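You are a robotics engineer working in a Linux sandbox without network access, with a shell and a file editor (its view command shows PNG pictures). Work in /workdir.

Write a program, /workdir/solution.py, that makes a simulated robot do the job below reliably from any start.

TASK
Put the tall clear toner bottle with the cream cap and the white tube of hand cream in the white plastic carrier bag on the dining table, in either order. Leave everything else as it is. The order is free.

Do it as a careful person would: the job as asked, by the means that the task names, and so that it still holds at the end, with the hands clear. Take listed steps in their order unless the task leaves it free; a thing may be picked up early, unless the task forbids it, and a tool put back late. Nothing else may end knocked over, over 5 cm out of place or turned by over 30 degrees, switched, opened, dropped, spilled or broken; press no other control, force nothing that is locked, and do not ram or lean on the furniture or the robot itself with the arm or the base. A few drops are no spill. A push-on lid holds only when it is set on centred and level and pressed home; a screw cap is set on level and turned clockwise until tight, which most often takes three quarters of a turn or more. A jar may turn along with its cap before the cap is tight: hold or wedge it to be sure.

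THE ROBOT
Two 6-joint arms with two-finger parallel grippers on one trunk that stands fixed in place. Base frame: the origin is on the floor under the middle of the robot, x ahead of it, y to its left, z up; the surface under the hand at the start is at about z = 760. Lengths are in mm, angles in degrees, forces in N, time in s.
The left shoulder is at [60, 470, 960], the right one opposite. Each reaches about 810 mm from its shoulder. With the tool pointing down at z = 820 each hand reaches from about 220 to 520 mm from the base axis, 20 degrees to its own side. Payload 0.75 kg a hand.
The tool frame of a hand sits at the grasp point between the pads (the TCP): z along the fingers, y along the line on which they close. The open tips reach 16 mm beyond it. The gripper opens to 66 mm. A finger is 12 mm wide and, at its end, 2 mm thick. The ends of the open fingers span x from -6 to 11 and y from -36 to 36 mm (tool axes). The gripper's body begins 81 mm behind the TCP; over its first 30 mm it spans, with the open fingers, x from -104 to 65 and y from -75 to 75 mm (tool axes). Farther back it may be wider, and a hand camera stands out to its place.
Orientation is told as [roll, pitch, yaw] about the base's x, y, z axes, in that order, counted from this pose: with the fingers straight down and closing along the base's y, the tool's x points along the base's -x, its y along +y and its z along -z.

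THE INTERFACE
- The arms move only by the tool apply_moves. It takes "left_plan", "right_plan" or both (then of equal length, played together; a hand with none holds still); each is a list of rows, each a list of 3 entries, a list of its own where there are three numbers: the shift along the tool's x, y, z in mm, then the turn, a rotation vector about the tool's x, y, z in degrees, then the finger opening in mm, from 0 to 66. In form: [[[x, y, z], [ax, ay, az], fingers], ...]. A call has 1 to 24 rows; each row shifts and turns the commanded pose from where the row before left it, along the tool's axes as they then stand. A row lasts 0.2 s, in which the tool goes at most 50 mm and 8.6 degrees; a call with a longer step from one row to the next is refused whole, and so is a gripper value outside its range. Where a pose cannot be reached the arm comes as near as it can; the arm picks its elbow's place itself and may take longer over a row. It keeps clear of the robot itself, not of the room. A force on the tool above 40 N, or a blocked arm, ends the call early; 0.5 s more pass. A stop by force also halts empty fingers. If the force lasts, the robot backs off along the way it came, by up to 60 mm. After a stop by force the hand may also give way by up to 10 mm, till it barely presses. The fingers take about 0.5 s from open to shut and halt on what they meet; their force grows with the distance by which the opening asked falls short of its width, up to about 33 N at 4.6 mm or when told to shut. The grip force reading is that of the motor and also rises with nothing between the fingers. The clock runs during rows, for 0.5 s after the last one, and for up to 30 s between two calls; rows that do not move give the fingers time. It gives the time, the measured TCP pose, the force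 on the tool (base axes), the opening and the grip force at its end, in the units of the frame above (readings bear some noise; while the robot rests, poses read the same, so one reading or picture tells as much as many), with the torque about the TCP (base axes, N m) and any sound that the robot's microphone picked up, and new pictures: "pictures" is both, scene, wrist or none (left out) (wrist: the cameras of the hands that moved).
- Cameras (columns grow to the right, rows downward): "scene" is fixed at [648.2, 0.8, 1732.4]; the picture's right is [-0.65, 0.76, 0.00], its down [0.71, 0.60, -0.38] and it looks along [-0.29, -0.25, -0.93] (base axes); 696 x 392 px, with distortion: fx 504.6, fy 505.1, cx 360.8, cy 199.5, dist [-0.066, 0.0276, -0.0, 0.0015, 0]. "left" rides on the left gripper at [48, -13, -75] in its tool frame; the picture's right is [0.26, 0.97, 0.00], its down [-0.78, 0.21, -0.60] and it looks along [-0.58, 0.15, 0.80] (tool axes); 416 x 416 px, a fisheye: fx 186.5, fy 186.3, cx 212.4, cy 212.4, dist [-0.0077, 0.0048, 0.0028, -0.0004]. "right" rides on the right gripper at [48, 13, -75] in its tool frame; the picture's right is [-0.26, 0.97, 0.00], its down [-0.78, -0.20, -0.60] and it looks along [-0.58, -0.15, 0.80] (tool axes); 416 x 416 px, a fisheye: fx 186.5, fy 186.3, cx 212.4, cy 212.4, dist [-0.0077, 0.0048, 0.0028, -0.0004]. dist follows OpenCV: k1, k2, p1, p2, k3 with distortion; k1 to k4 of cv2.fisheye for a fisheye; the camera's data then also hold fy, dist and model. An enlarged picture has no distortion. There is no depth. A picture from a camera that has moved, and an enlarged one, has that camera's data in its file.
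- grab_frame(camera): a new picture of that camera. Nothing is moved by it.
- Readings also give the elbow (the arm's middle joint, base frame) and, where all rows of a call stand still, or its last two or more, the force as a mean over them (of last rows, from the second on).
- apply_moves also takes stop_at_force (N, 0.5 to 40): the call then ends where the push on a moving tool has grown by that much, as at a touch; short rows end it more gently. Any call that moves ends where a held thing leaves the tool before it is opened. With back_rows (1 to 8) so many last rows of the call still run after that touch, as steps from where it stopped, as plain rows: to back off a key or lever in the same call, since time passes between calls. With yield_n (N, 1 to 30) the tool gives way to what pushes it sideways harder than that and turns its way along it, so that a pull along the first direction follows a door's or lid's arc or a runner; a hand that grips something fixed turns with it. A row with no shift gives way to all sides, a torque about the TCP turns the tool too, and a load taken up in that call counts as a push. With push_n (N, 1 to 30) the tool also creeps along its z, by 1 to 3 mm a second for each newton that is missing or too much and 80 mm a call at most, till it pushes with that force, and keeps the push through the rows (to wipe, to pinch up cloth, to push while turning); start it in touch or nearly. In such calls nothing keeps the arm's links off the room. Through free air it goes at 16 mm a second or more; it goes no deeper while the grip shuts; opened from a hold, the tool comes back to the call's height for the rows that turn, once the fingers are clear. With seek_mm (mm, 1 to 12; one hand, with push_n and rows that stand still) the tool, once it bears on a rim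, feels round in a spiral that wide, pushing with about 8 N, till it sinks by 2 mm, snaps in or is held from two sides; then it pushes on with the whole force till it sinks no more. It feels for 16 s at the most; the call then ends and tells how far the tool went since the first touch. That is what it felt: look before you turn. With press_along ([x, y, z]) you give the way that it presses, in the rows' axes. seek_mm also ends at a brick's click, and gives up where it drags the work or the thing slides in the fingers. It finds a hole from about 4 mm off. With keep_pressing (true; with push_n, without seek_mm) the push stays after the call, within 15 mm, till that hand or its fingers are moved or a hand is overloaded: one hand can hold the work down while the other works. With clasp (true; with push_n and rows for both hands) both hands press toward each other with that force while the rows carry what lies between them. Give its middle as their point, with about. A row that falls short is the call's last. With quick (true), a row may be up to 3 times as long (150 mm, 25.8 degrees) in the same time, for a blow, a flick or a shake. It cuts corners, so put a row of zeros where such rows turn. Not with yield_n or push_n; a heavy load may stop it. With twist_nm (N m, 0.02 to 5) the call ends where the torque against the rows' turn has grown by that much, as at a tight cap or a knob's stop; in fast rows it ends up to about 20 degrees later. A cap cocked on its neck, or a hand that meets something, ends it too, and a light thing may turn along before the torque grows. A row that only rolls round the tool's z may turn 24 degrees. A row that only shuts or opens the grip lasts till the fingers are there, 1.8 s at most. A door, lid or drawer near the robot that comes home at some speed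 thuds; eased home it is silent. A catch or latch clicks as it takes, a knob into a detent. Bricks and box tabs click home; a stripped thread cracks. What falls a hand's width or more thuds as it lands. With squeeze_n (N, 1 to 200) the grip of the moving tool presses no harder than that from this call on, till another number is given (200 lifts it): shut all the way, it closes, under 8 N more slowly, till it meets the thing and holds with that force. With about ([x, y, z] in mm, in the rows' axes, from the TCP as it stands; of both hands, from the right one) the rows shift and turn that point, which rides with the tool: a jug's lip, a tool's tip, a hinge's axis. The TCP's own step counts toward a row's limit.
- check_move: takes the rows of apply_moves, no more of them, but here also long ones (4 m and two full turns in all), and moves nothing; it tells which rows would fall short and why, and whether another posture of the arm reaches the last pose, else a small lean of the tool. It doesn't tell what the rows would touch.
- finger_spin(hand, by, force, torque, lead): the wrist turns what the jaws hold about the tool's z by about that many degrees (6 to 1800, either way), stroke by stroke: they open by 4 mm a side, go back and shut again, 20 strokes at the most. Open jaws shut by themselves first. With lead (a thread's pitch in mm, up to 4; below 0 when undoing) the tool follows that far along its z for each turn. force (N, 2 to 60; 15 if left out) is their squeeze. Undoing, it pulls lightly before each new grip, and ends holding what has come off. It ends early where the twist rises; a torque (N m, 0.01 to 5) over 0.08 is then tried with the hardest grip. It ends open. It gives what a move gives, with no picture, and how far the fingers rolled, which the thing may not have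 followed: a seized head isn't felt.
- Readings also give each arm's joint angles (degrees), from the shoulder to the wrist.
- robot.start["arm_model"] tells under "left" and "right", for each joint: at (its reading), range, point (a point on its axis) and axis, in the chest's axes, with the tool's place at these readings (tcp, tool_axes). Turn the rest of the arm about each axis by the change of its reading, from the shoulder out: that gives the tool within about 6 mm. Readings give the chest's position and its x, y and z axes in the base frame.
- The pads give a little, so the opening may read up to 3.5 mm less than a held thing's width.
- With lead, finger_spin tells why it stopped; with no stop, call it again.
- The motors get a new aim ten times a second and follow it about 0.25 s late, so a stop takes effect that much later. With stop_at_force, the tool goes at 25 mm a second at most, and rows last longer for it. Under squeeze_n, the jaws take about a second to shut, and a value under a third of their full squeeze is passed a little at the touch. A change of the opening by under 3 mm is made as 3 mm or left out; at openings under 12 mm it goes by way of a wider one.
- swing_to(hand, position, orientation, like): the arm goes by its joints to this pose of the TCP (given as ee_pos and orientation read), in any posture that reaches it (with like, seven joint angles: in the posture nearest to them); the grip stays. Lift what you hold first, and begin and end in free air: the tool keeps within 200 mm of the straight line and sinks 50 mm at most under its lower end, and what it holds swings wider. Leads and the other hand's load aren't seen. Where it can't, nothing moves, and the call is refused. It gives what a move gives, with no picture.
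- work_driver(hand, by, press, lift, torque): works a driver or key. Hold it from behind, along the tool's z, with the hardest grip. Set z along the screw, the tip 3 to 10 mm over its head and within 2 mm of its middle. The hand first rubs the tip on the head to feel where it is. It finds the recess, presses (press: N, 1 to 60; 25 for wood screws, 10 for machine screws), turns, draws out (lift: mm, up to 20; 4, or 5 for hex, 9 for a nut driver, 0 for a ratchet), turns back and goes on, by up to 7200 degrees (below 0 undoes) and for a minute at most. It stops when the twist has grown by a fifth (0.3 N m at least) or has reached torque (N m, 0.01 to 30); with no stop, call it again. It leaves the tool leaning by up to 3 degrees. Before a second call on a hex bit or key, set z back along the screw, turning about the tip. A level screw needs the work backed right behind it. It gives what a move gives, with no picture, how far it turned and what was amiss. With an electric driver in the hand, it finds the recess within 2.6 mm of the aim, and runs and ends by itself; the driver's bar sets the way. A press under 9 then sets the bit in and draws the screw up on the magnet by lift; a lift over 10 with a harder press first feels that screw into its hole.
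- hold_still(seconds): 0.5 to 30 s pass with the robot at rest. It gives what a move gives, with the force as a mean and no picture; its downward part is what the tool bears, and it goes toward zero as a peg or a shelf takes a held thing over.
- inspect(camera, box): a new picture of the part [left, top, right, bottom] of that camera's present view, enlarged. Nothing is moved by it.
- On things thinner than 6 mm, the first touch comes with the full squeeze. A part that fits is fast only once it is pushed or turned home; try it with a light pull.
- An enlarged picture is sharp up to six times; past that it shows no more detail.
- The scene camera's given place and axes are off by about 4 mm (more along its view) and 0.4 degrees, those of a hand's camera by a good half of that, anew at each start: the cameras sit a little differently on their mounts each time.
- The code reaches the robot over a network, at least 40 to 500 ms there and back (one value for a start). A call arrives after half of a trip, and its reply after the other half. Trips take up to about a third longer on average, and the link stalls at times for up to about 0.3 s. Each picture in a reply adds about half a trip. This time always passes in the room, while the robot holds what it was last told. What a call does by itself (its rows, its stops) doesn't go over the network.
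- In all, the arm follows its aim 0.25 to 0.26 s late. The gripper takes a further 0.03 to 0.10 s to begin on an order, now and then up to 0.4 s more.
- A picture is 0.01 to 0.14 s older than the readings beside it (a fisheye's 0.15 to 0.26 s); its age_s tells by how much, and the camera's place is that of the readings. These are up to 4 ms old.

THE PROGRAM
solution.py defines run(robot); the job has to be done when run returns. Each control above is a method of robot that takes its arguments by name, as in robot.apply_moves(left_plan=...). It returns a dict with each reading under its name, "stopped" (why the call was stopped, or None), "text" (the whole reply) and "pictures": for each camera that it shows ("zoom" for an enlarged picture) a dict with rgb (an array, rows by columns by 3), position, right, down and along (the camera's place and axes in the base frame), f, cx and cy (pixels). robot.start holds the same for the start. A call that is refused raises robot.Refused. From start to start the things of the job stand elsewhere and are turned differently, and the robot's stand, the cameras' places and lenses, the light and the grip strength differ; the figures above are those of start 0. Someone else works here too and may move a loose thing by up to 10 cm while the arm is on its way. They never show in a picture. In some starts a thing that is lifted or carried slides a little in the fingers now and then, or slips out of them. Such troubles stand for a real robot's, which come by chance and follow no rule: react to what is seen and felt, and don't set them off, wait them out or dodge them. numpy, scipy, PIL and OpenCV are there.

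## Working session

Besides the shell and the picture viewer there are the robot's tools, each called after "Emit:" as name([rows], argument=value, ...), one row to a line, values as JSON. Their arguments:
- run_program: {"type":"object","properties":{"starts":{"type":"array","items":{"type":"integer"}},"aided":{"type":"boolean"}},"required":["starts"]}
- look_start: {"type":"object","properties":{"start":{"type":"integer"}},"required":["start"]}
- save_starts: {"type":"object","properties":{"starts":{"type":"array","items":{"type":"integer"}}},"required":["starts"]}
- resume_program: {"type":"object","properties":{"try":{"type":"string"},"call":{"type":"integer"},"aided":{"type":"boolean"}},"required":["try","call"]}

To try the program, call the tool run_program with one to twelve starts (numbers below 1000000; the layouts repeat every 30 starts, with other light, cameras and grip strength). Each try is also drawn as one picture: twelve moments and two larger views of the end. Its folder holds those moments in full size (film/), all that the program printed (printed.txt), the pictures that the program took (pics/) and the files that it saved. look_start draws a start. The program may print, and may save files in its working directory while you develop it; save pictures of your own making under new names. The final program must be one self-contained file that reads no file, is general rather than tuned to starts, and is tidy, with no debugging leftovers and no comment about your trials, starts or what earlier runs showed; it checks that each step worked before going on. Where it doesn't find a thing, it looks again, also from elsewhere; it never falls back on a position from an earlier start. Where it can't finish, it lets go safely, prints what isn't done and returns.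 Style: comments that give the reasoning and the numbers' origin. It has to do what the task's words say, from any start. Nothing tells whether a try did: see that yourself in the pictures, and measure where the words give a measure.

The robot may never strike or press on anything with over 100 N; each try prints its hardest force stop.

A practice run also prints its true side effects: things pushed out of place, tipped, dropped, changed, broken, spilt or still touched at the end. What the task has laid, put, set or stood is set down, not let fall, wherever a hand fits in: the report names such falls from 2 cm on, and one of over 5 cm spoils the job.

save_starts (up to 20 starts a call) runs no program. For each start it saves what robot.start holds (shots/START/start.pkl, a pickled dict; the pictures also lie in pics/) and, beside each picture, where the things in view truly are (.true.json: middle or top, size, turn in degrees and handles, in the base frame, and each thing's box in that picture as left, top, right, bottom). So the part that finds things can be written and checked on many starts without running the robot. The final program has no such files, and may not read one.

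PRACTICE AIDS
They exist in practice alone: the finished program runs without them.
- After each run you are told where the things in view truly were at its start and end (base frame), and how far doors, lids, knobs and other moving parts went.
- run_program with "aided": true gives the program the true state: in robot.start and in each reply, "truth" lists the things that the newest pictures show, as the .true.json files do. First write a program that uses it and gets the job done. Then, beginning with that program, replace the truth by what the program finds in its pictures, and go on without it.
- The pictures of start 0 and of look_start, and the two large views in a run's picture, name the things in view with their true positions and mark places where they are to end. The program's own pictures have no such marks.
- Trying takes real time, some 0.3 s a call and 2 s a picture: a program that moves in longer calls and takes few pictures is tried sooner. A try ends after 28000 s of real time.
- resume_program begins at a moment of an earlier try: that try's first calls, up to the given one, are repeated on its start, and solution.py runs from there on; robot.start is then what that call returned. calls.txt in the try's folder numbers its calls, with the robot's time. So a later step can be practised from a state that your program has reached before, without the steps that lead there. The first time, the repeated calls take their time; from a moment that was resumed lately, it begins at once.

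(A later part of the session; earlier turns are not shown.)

View /workdir/tmp/a.png

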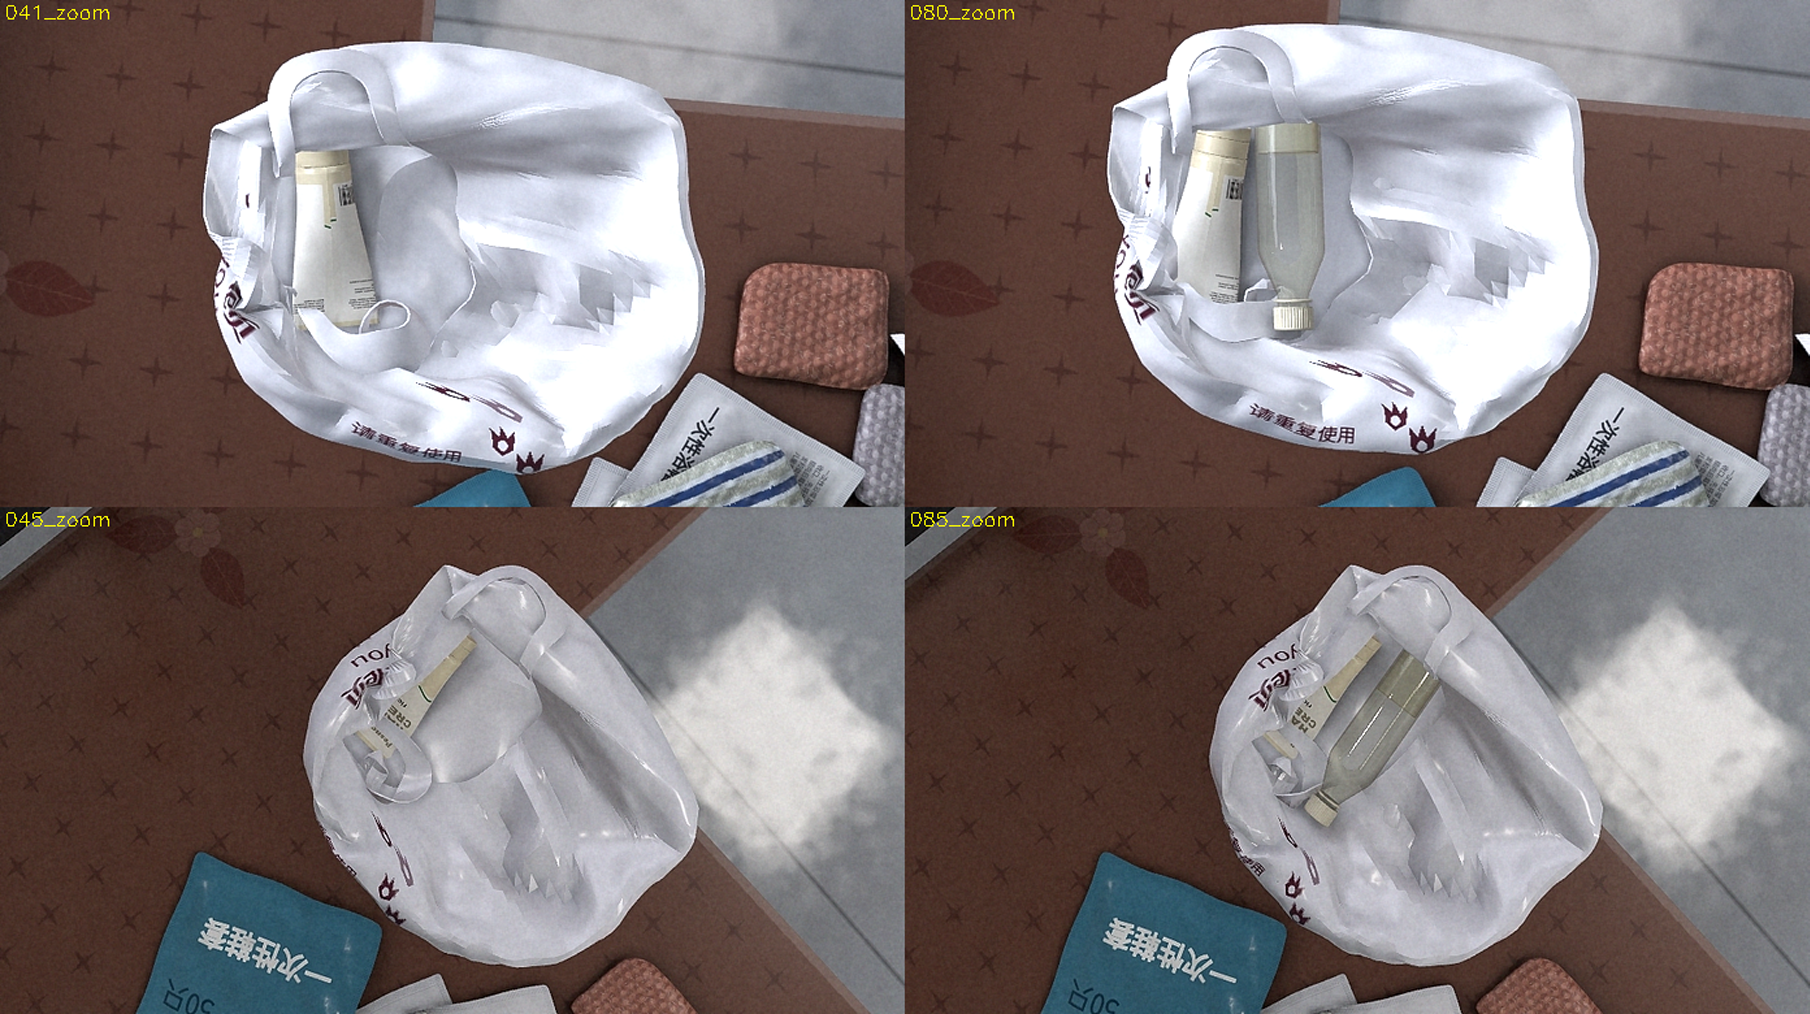

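View /workdir/tmp/b.png

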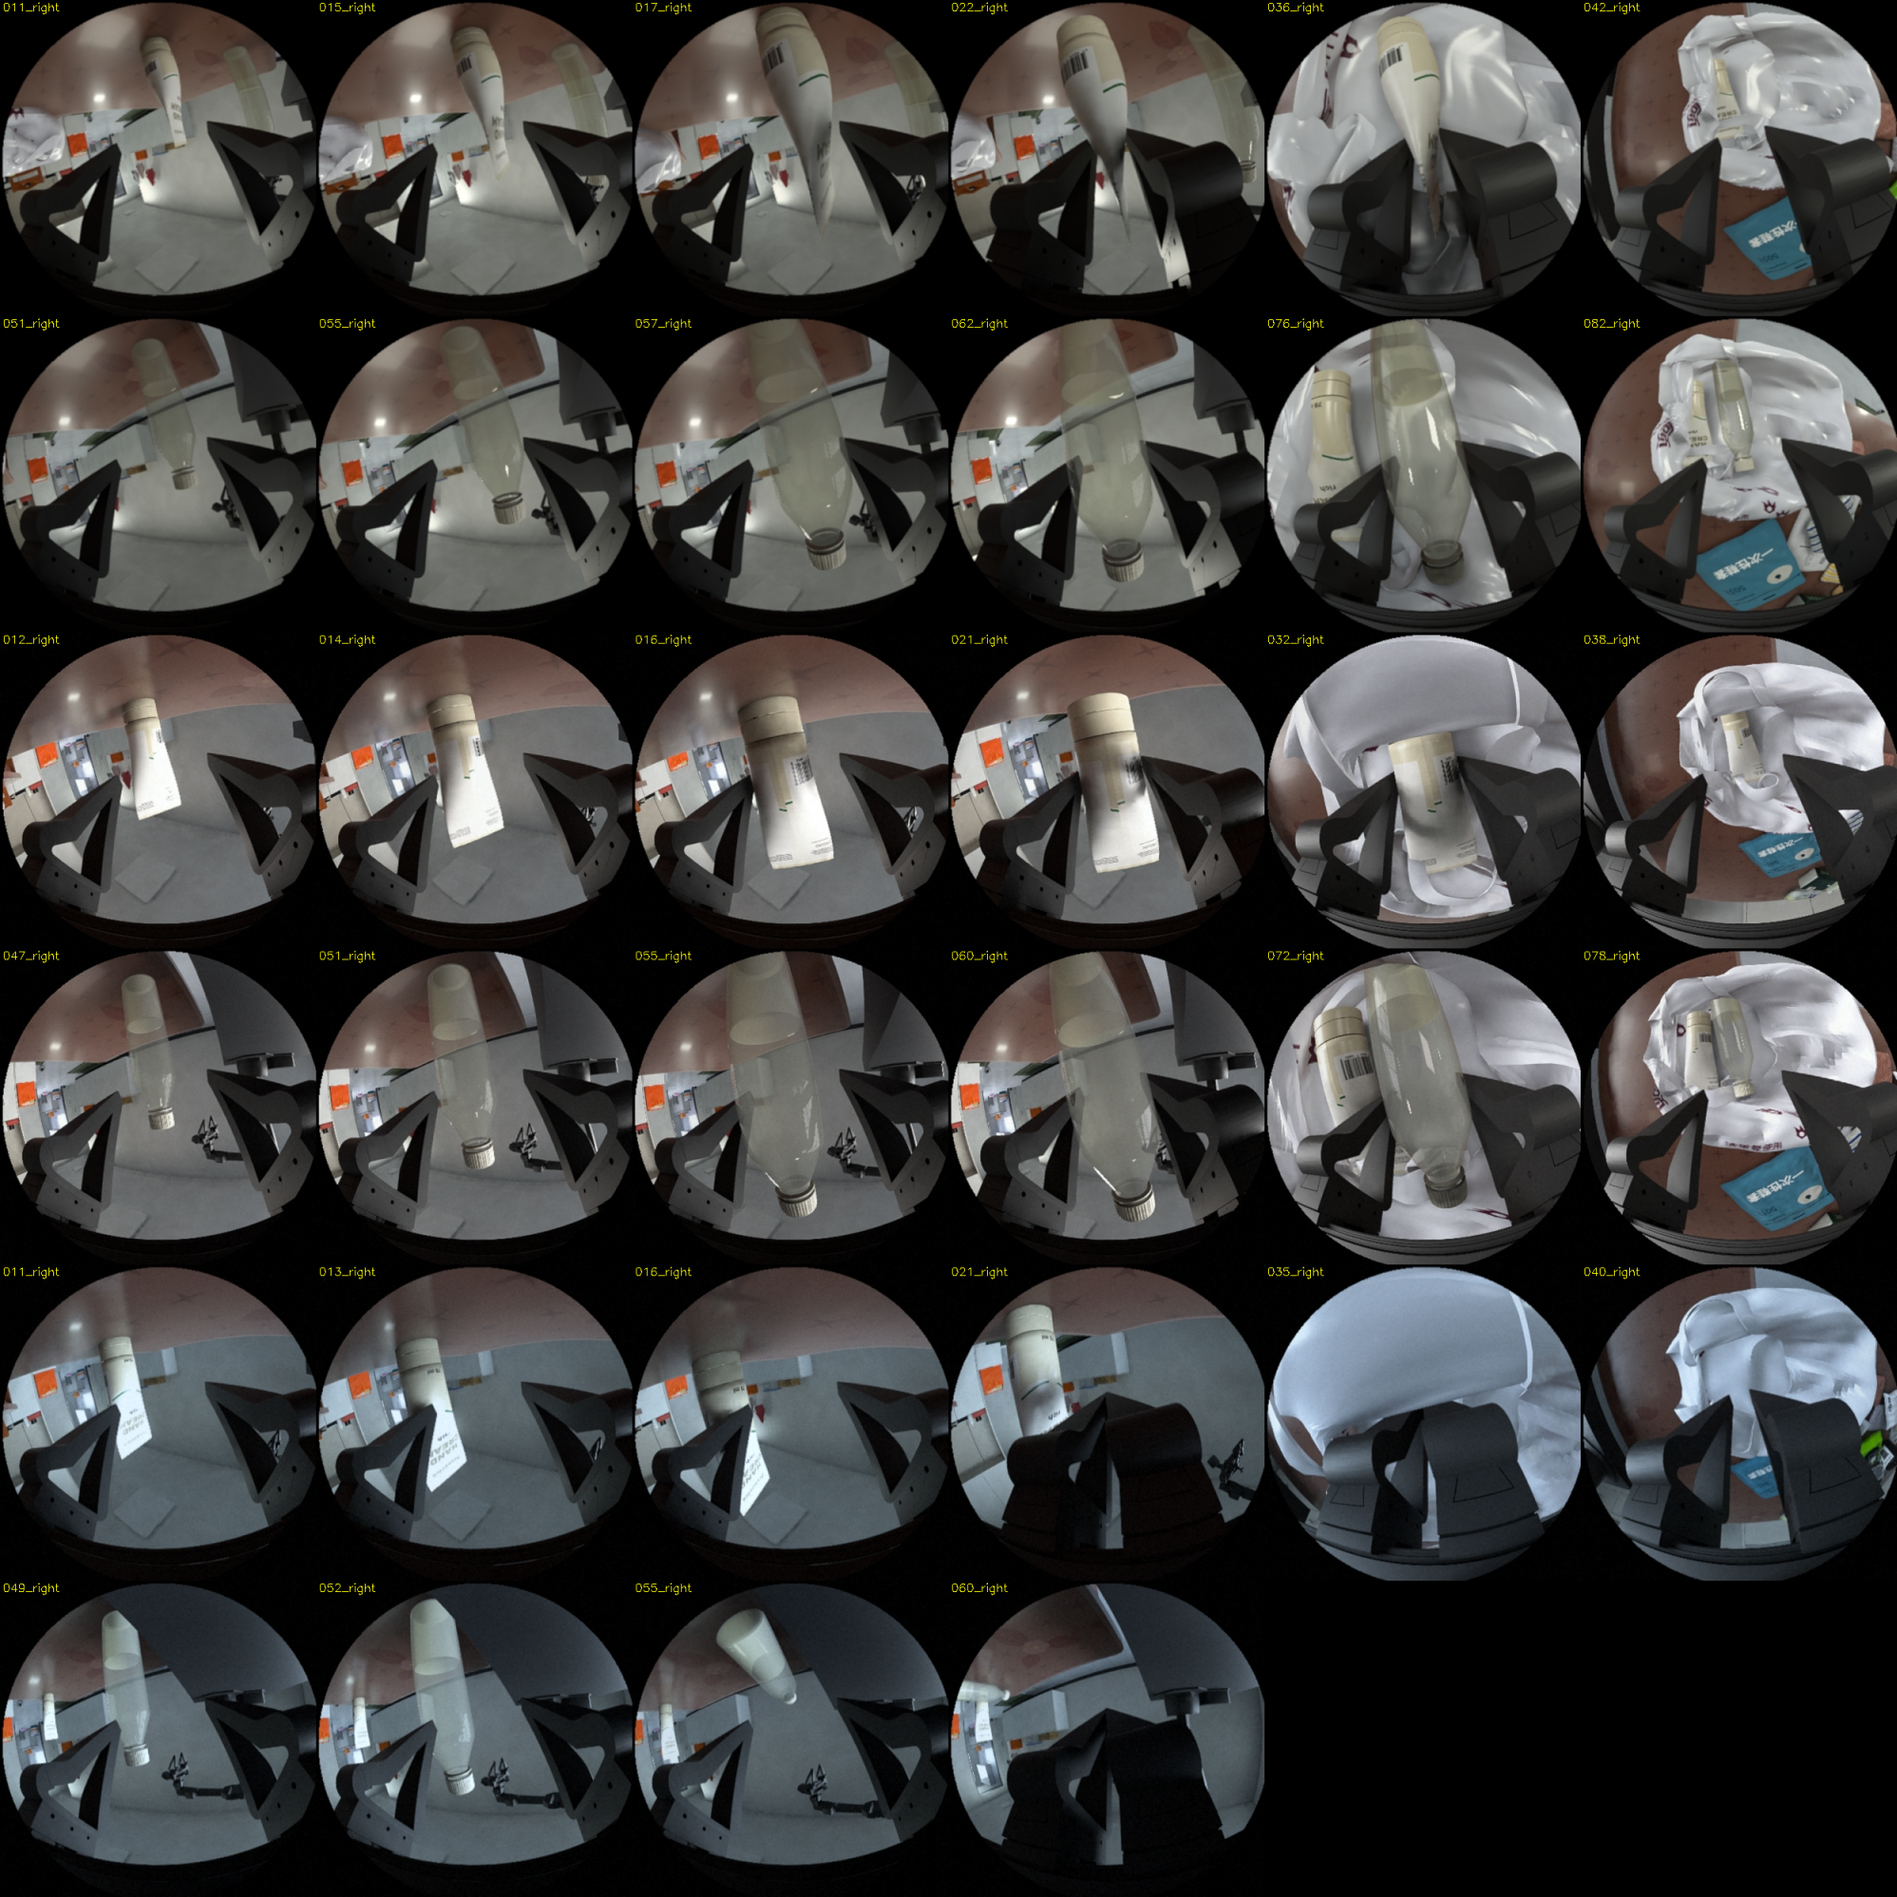

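```bash
cd /workdir; ls; ls dev tmp runs; cat dev/p1_geometry.py dev/p2_shapes.py
```

```text
dev
pics
runs
shots
solution.py
start0
tmp
dev:
core0.py
mk.sh
p1_geometry.py
p2_shapes.py
p4_arm.py
p5_plan.py
p6_bag.py
x_exp.py

runs:
002_start1
004_start0
005_start0
005_start10
005_start12
005_start13
005_start14
005_start18
005_start22
005_start23
005_start24
005_start4
005_start6
005_start8
006_start5
007_start5
008_start5
009_start10
009_start17
009_start7

tmp:
V.pkl
a.png
b.png
bag.png
bottle.png
kin0.py
m1.py
mont.py
mouth.png
ov.py
ov0.png
ov1.png
ov2.png
ov3.png
prof.py
t1.py
tri.py
tube.png
"""Put the toner bottle and the tube of hand cream into the carrier bag.

The bag lies slumped on the table, and its mouth is shorter than either thing.  Each thing is
therefore gripped from the side, slid foot first under the rim and laid flat on the bag's floor.
Only the right hand reaches the bag; what it cannot grip is first moved along the table.

Lengths are in mm and angles in degrees; a pose is a 4 x 4 matrix in the base frame.
"""
import cv2
import numpy as np
from scipy.spatial.transform import Rotation

TABLE_Z = 760.0
X, Y, Z = np.eye(3)


# ---------------------------------------------------------------------------------- poses

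def shift(*offset):
    pose = np.eye(4)
    pose[:3, 3] = np.hstack(offset)
    return pose


def turn(axis, degrees):
    pose = np.eye(4)
    pose[:3, :3] = cv2.Rodrigues(unit(axis) * np.radians(degrees))[0]
    return pose


def unit(vector):
    return np.asarray(vector, float) / np.linalg.norm(vector)


def inverse(pose):
    return np.linalg.inv(pose)


def carry(pose, points):
    return np.asarray(points) @ pose[:3, :3].T + pose[:3, 3]


def heading(vector):
    return np.degrees(np.arctan2(vector[1], vector[0]))


def wrap(degrees):
    return (degrees + 180) % 360 - 180


def turn_between(a, b):
    """Rotation vector in degrees that takes pose a to pose b, in the axes of a."""
    return Rotation.from_matrix(a[:3, :3].T @ b[:3, :3]).as_rotvec(degrees=True)


def distance(a, b):
    return np.linalg.norm(a[:3, 3] - b[:3, 3])


def blend(a, b, share):
    """The pose that share of the way from a to b, on a straight line and turning evenly."""
    pose = a.copy()
    pose[:3, :3] = a[:3, :3] @ cv2.Rodrigues(np.radians(turn_between(a, b)) * share)[0]
    pose[:3, 3] += share * (b[:3, 3] - a[:3, 3])
    return pose


def frame(origin, z_axis, x_hint):
    """The pose with this z axis whose x axis comes nearest to x_hint."""
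    z_axis = unit(z_axis)
    y_axis = unit(np.cross(z_axis, x_hint))
    pose = shift(origin)
    pose[:3, :3] = np.column_stack([np.cross(y_axis, z_axis), y_axis, z_axis])
    return pose


# --------------------------------------------------------------------------------- shapes

class Shape:
    """A thing as oval sections (height, half width along x, along y) over its foot's middle."""

    def __init__(self, name, sections, grips, squeeze):
        self.name, self.grips, self.squeeze = name, grips, squeeze
        self.sections = np.array(sections, float)
        self.length = self.sections[-1, 0]
        self.is_round = np.allclose(self.sections[:, 1], self.sections[:, 2])

    def half_widths(self, heights):
        return [np.interp(heights, self.sections[:, 0], self.sections[:, i]) for i in (1, 2)]

    def rings(self, heights, count):
        """Points of the surface: one ring of count points for each height."""
        heights = np.asarray(heights, float)
        a, b = self.half_widths(heights)
        angles = np.linspace(0, 2 * np.pi, count, endpoint=False)
        return np.dstack([np.outer(a, np.cos(angles)), np.outer(b, np.sin(angles)),
                          np.outer(heights, np.ones(count))])

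    def skin(self):
        return self.rings(np.linspace(0, self.length, 9), 8).reshape(-1, 3)


BOTTLE = Shape("toner bottle",
               [(0, 22, 22), (3, 24, 24), (146, 24, 24), (160, 18.5, 18.5), (174, 11.5, 11.5),
                (179, 14, 14), (201, 14, 14)],
               grips=[(75, 120), (60, 125), (45, 130), (30, 138)], squeeze=25)
TUBE = Shape("hand cream tube",
             [(0, 19, 19), (20, 19.5, 19.5), (24, 20, 20), (45, 21, 19), (65, 23.5, 16),
              (90, 26.5, 11), (115, 29.5, 5.5), (132, 31, 1), (140, 31, 1)],
             grips=[(75, 55), (75, 95), (60, 65), (60, 95), (45, 95), (30, 105)], squeeze=15)


def is_standing(pose):
    return pose[2, 2] > 0.7
```

```bash
cd /workdir; cat dev/p4_arm.py dev/p5_plan.py
```

```text
# ----------------------------------------------------------------------------------- arms

# Link lengths and joint ranges as robot.start["arm_model"] gives them with all joints at zero.
UPPER_ARM, FOREARM, WRIST_TO_TCP = np.array([59.5, 0, 300]), 300.0, 199.8
JOINT_LOW = np.array([-175, -104, 2, -175, -105, -175])
JOINT_HIGH = np.array([175, 70, 178, 175, 126, 175])
# The wrist reaches 606 mm from the shoulder; plans leave the rest for making up sag.
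WRIST_REACH = 585.0
FINGERS_DOWN = turn(Y, 180)
FULL_OPENING = 66.0


class Interrupted(Exception):
    """A step did not work out; the situation has to be looked at afresh."""


class Arm:
    """One arm: its kinematics, and moves that make up for its soft joints."""

    def __init__(self, robot, side):
        self.robot, self.side, self.reply = robot, side, robot.start
        model = robot.start["arm_model"][side]
        self.shoulder = np.add(model["point"][1], robot.start["chest position"])
        # The left arm counts its three rolling joints the other way round.
        roll = np.sign(model["axis"][0][2])
        self.signs = np.array([roll, 1, 1, roll, 1, roll])
        self.opening = FULL_OPENING
        # Rows continue from the commanded pose, which no reading gives, so it is tracked here.
        self.aim = self.pose

    @property
    def pose(self):
        pose = shift(self.reply[self.side + "_ee_pos"])
        angles = self.reply[self.side + "_orientation"]
        pose[:3, :3] = Rotation.from_euler("xyz", angles, degrees=True).as_matrix()
        return pose @ FINGERS_DOWN

    @property
    def joints(self):
        return np.delete(self.reply[self.side + "_joint angles"], 2) * self.signs

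    @property
    def width(self):
        return self.reply[self.side + "_gripper_width"]

    def forward(self, q):
        """The elbow's place and the tool's pose for these joint angles."""
        elbow = shift(self.shoulder) @ turn(Z, q[0]) @ turn(Y, q[1]) @ shift(UPPER_ARM)
        wrist = elbow @ turn(Y, q[2]) @ shift(0, 0, FOREARM) @ turn(Z, q[3]) @ turn(Y, q[4])
        return elbow[:3, 3], wrist @ turn(Z, q[5]) @ shift(0, 0, WRIST_TO_TCP)

    def solve(self, pose, reach=WRIST_REACH):
        """Joint angles for a tool pose with the forearm rolled the least, or None."""
        wrist = pose[:3, 3] - WRIST_TO_TCP * pose[:3, 2] - self.shoulder
        span, upper = np.linalg.norm(wrist), np.linalg.norm(UPPER_ARM)
        # Nearer than 150 mm the hand would fold against the arm's own foot.
        if span > reach or np.hypot(wrist[0], wrist[1]) < 150:
            return None
        slope = np.degrees(np.arccos(wrist[2] / span))
        at_shoulder = np.degrees(np.arccos((upper**2 + span**2 - FOREARM**2) / (2 * upper * span)))
        at_wrist = np.degrees(np.arccos((FOREARM**2 + span**2 - upper**2) / (2 * FOREARM * span)))
        lean = slope - at_shoulder - heading(UPPER_ARM[[2, 0]])
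        hand = (turn(Z, heading(wrist)) @ turn(Y, slope + at_wrist))[:3, :3].T @ pose[:3, :3]
        roll = (heading(hand[:, 2]) + 90) % 180 - 90
        hand = turn(Z, -roll)[:3, :3] @ hand
        pitch = heading(hand[[2, 0], 2])
        q = np.array([heading(wrist), lean, slope + at_wrist - lean, roll, pitch,
                      heading(hand[1, [1, 0]])])
        # 6 degrees from each joint's end leave room for corrections.
        return q if np.all((q > JOINT_LOW + 6) & (q < JOINT_HIGH - 6)) else None

    def facing(self, point, tilt):
        """The tool at point, tilted from straight down away from the shoulder."""
        away = heading(point - self.shoulder)
        return shift(point) @ turn(Z, away) @ turn(Y, -tilt) @ FINGERS_DOWN

    def send(self, rows, **options):
        self.reply = self.robot.apply_moves(**{self.side + "_plan": rows}, **options)
        if self.reply["stopped"]:
            self.aim = self.pose
            raise Interrupted(f"the {self.side} arm stopped: {self.reply['stopped']}")

    def follow(self, poses, step):
        """Command the tool through these poses, at most step mm and step / 4 degrees a row."""
        rows = []
        for goal in poses:
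            start = self.aim
            angle = np.linalg.norm(turn_between(start, goal))
            count = int(max(distance(start, goal) / step, angle / min(step / 4, 8))) + 1
            for i in range(1, count + 1):
                pose = blend(start, goal, i / count)
                rows.append([(inverse(self.aim) @ pose)[:3, 3].tolist(),
                             turn_between(self.aim, pose).tolist(), self.opening])
                self.aim = pose
        for first in range(0, len(rows), 24):
            self.send(rows[first:first + 24])

    def reach(self, goal, step=15, tolerance=3.0, tries=4):
        """Go straight to a pose, then aim beyond it by what the soft joints fall short."""
        for _ in range(tries):
            now = self.pose
            aim = self.aim.copy()
            aim[:3, :3] = goal[:3, :3] @ now[:3, :3].T @ aim[:3, :3]
            aim[:3, 3] += goal[:3, 3] - now[:3, 3]
            # Sag and friction account for up to 40 mm; more would only press on something.
            aim = blend(goal, aim, min(1.0, 40 / max(distance(goal, aim), 1e-6)))
            while self.solve(aim, reach=602) is None and distance(goal, aim) > 1:
                aim = blend(goal, aim, 0.7)
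            self.follow([aim], step)
            if distance(self.pose, goal) < tolerance:
                break

    def set_fingers(self, opening, **options):
        self.opening = opening
        self.send([[[0, 0, 0], [0, 0, 0], opening]] * 3, **options)


# ------------------------------------------------------------------------------- planning

def box_points(x_range, y_range, z_range, spacing=25):
    axes = [np.linspace(a, b, int((b - a) / spacing) + 2) for a, b in (x_range, y_range, z_range)]
    return np.stack(np.meshgrid(*axes), -1).reshape(-1, 3)


# The open hand in tool axes: tips, finger frames, camera, body and wrist.
HAND = np.vstack([box_points((-6, 11), (-36, 36), (-5, 16)),
                  box_points((-12, 18), (-55, 55), (-40, -25)),
                  box_points((-20, 25), (-75, 75), (-70, -55)),
                  box_points((35, 62), (-26, 26), (-81, -63)),
                  box_points((-45, 65), (-75, 75), (-130, -81)),
                  box_points((-104, -45), (-35, 35), (-160, -81)),
                  box_points((-40, 40), (-40, 40), (-240, -150), 40)])
# The robot's own base plate ends at x = 180 and lies 127 mm under the shoulders.
PLATE_EDGE, PLATE_Z = 180.0, 833.0
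BACK_OFF = 90.0


def clearance(points, things, bag):
    """Least distance of the points from the base plate, the bag and the (shape, pose) pairs."""
    gaps = [np.maximum(points[:, 0] - PLATE_EDGE, points[:, 2] - PLATE_Z)]
    if bag is not None:
        local = carry(inverse(bag), points)
        beside = (np.hypot(*(local[:, :2] - BAG_MIDDLE).T / BAG_HALF[:, None]) - 1) * BAG_HALF.min()
        gaps.append(np.maximum(beside, local[:, 2] - BAG_HEIGHT))
    for shape, pose in things:
        local = carry(inverse(pose), points)
        along = np.clip(local[:, 2], 0, shape.length)
        beside = np.hypot(local[:, 0], local[:, 1]) - shape.half_widths(along)[0]
        gaps.append(np.hypot(np.maximum(beside, 0), local[:, 2] - along) + np.minimum(beside, 0)
                    * (local[:, 2] == along))
    return min(gap.min() for gap in gaps)


def backed(pose, by):
    return pose @ shift(0, 0, -by)


def posture_cost(arm, poses):
    """How awkward these poses in a row are for the arm; infinite where it can't follow them."""
    joints = [arm.solve(pose) for pose in poses]
    if any(q is None for q in joints):
        return np.inf
    joints = np.array(joints)
    roll, pitch = np.abs(joints[:, 3]), np.abs(joints[:, 4])
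    # With the wrist almost straight, any turn out of the arm's plane spins the forearm.
    if np.any((pitch < 20) & (roll > 10)) or np.abs(np.diff(joints, axis=0)).max() > 60:
        return np.inf
    return roll.max() / 60


def grip_options(arm, shape, pose, others, bag, least_angle=0):
    """All clear grips on a thing as (cost, tool pose), the best first."""
    options = []
    for angle, height in shape.grips:
        if angle < least_angle:
            continue
        spot = carry(pose, [0, 0, height])
        if is_standing(pose):
            base, spins = frame(spot, Z, spot - arm.shoulder), range(-120, 121, 15)
        else:
            base, spins = frame(spot, pose[:3, 2], -Z), range(-40, 41, 10)
        for spin in spins:
            tool = base @ turn(Z, spin) @ turn(Y, -angle) @ FINGERS_DOWN @ shift(0, 0, 4)
            # On a lying thing the tips have to stay over the table.
            lowest = carry(tool, HAND)[:, 2].min() - TABLE_Z
            if lowest < -14:
                continue
            tool = shift(0, 0, max(0, 4 - lowest)) @ tool
            # An oval is held well across its short way; across its long way it tends to twist.
            wide, thin = shape.half_widths(height)
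            twist = (wide / thin - 1) * (tool[:3, 1] @ pose[:3, 0])**2
            if twist > 0.35:
                continue
            way = [backed(tool, BACK_OFF), backed(tool, BACK_OFF / 2), tool, shift(0, 0, 40) @ tool]
            cost = posture_cost(arm, way)
            if cost == np.inf:
                continue
            gap = min(clearance(carry(stage, HAND), others, bag) for stage in way)
            if gap < 8:
                continue
            cost += 3 * twist + max(0, 30 - gap) / 12 + (shape.grips[0][0] - angle) / 45
            cost += (abs(spin) / 30 if not is_standing(pose) else 0) + TUNE.get('hcost', 0) * height
            options.append((cost, tool))
    return sorted(options, key=lambda option: option[0])


def route(arm, goal, load, things, bag):
    """Poses on a way to goal that keeps the hand and its load (in tool axes) clear of all."""
    def lifted(pose, by):
        # Higher up the arm reaches less far, so the pose is drawn toward the shoulder.
        pose = shift(0, 0, by) @ pose
        inward = unit((arm.shoulder - pose[:3, 3]) * [1, 1, 0])
        for pull in range(0, 120, 15):
            q = arm.solve(shift(pull * inward) @ pose, reach=600)
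            if q is not None:
                return q
        return None

    points = np.vstack([HAND, load])
    start = arm.joints
    end = arm.solve(goal, reach=600)
    best_score, best = -np.inf, None
    for rise_start in (0, 60, 120, 180):
        for rise_end in (0, 60, 120, 180):
            stops = [start] + [lifted(pose, rise) for pose, rise in
                               ((arm.pose, rise_start), (goal, rise_end)) if rise] + [end]
            if any(q is None for q in stops):
                continue
            # Moving the joints evenly keeps every pose on the way within reach.
            joints = np.vstack([np.linspace(a, b, int(np.abs(b - a).max() / 4) + 2)[1:]
                                for a, b in zip(stops, stops[1:])])
            poses = [arm.forward(q)[1] for q in joints]
            gaps = []
            for pose in poses:
                placed = carry(pose, points)
                gap = min(clearance(placed, things, bag), placed[:, 2].min() - TABLE_Z + 25)
                # The ends of the way may be tight; elsewhere 50 mm cover the arm's sag.
                spare = min(distance(pose, poses[0]), distance(pose, goal)) / 3
                gaps.append(gap - min(50, spare))
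            score = min(min(gaps), 0) - (rise_start + rise_end) / 100
            if score > best_score:
                best_score, best = score, poses
    if best is None:
        raise Interrupted(f"the {arm.side} arm has no way to its next pose")
    return best
```

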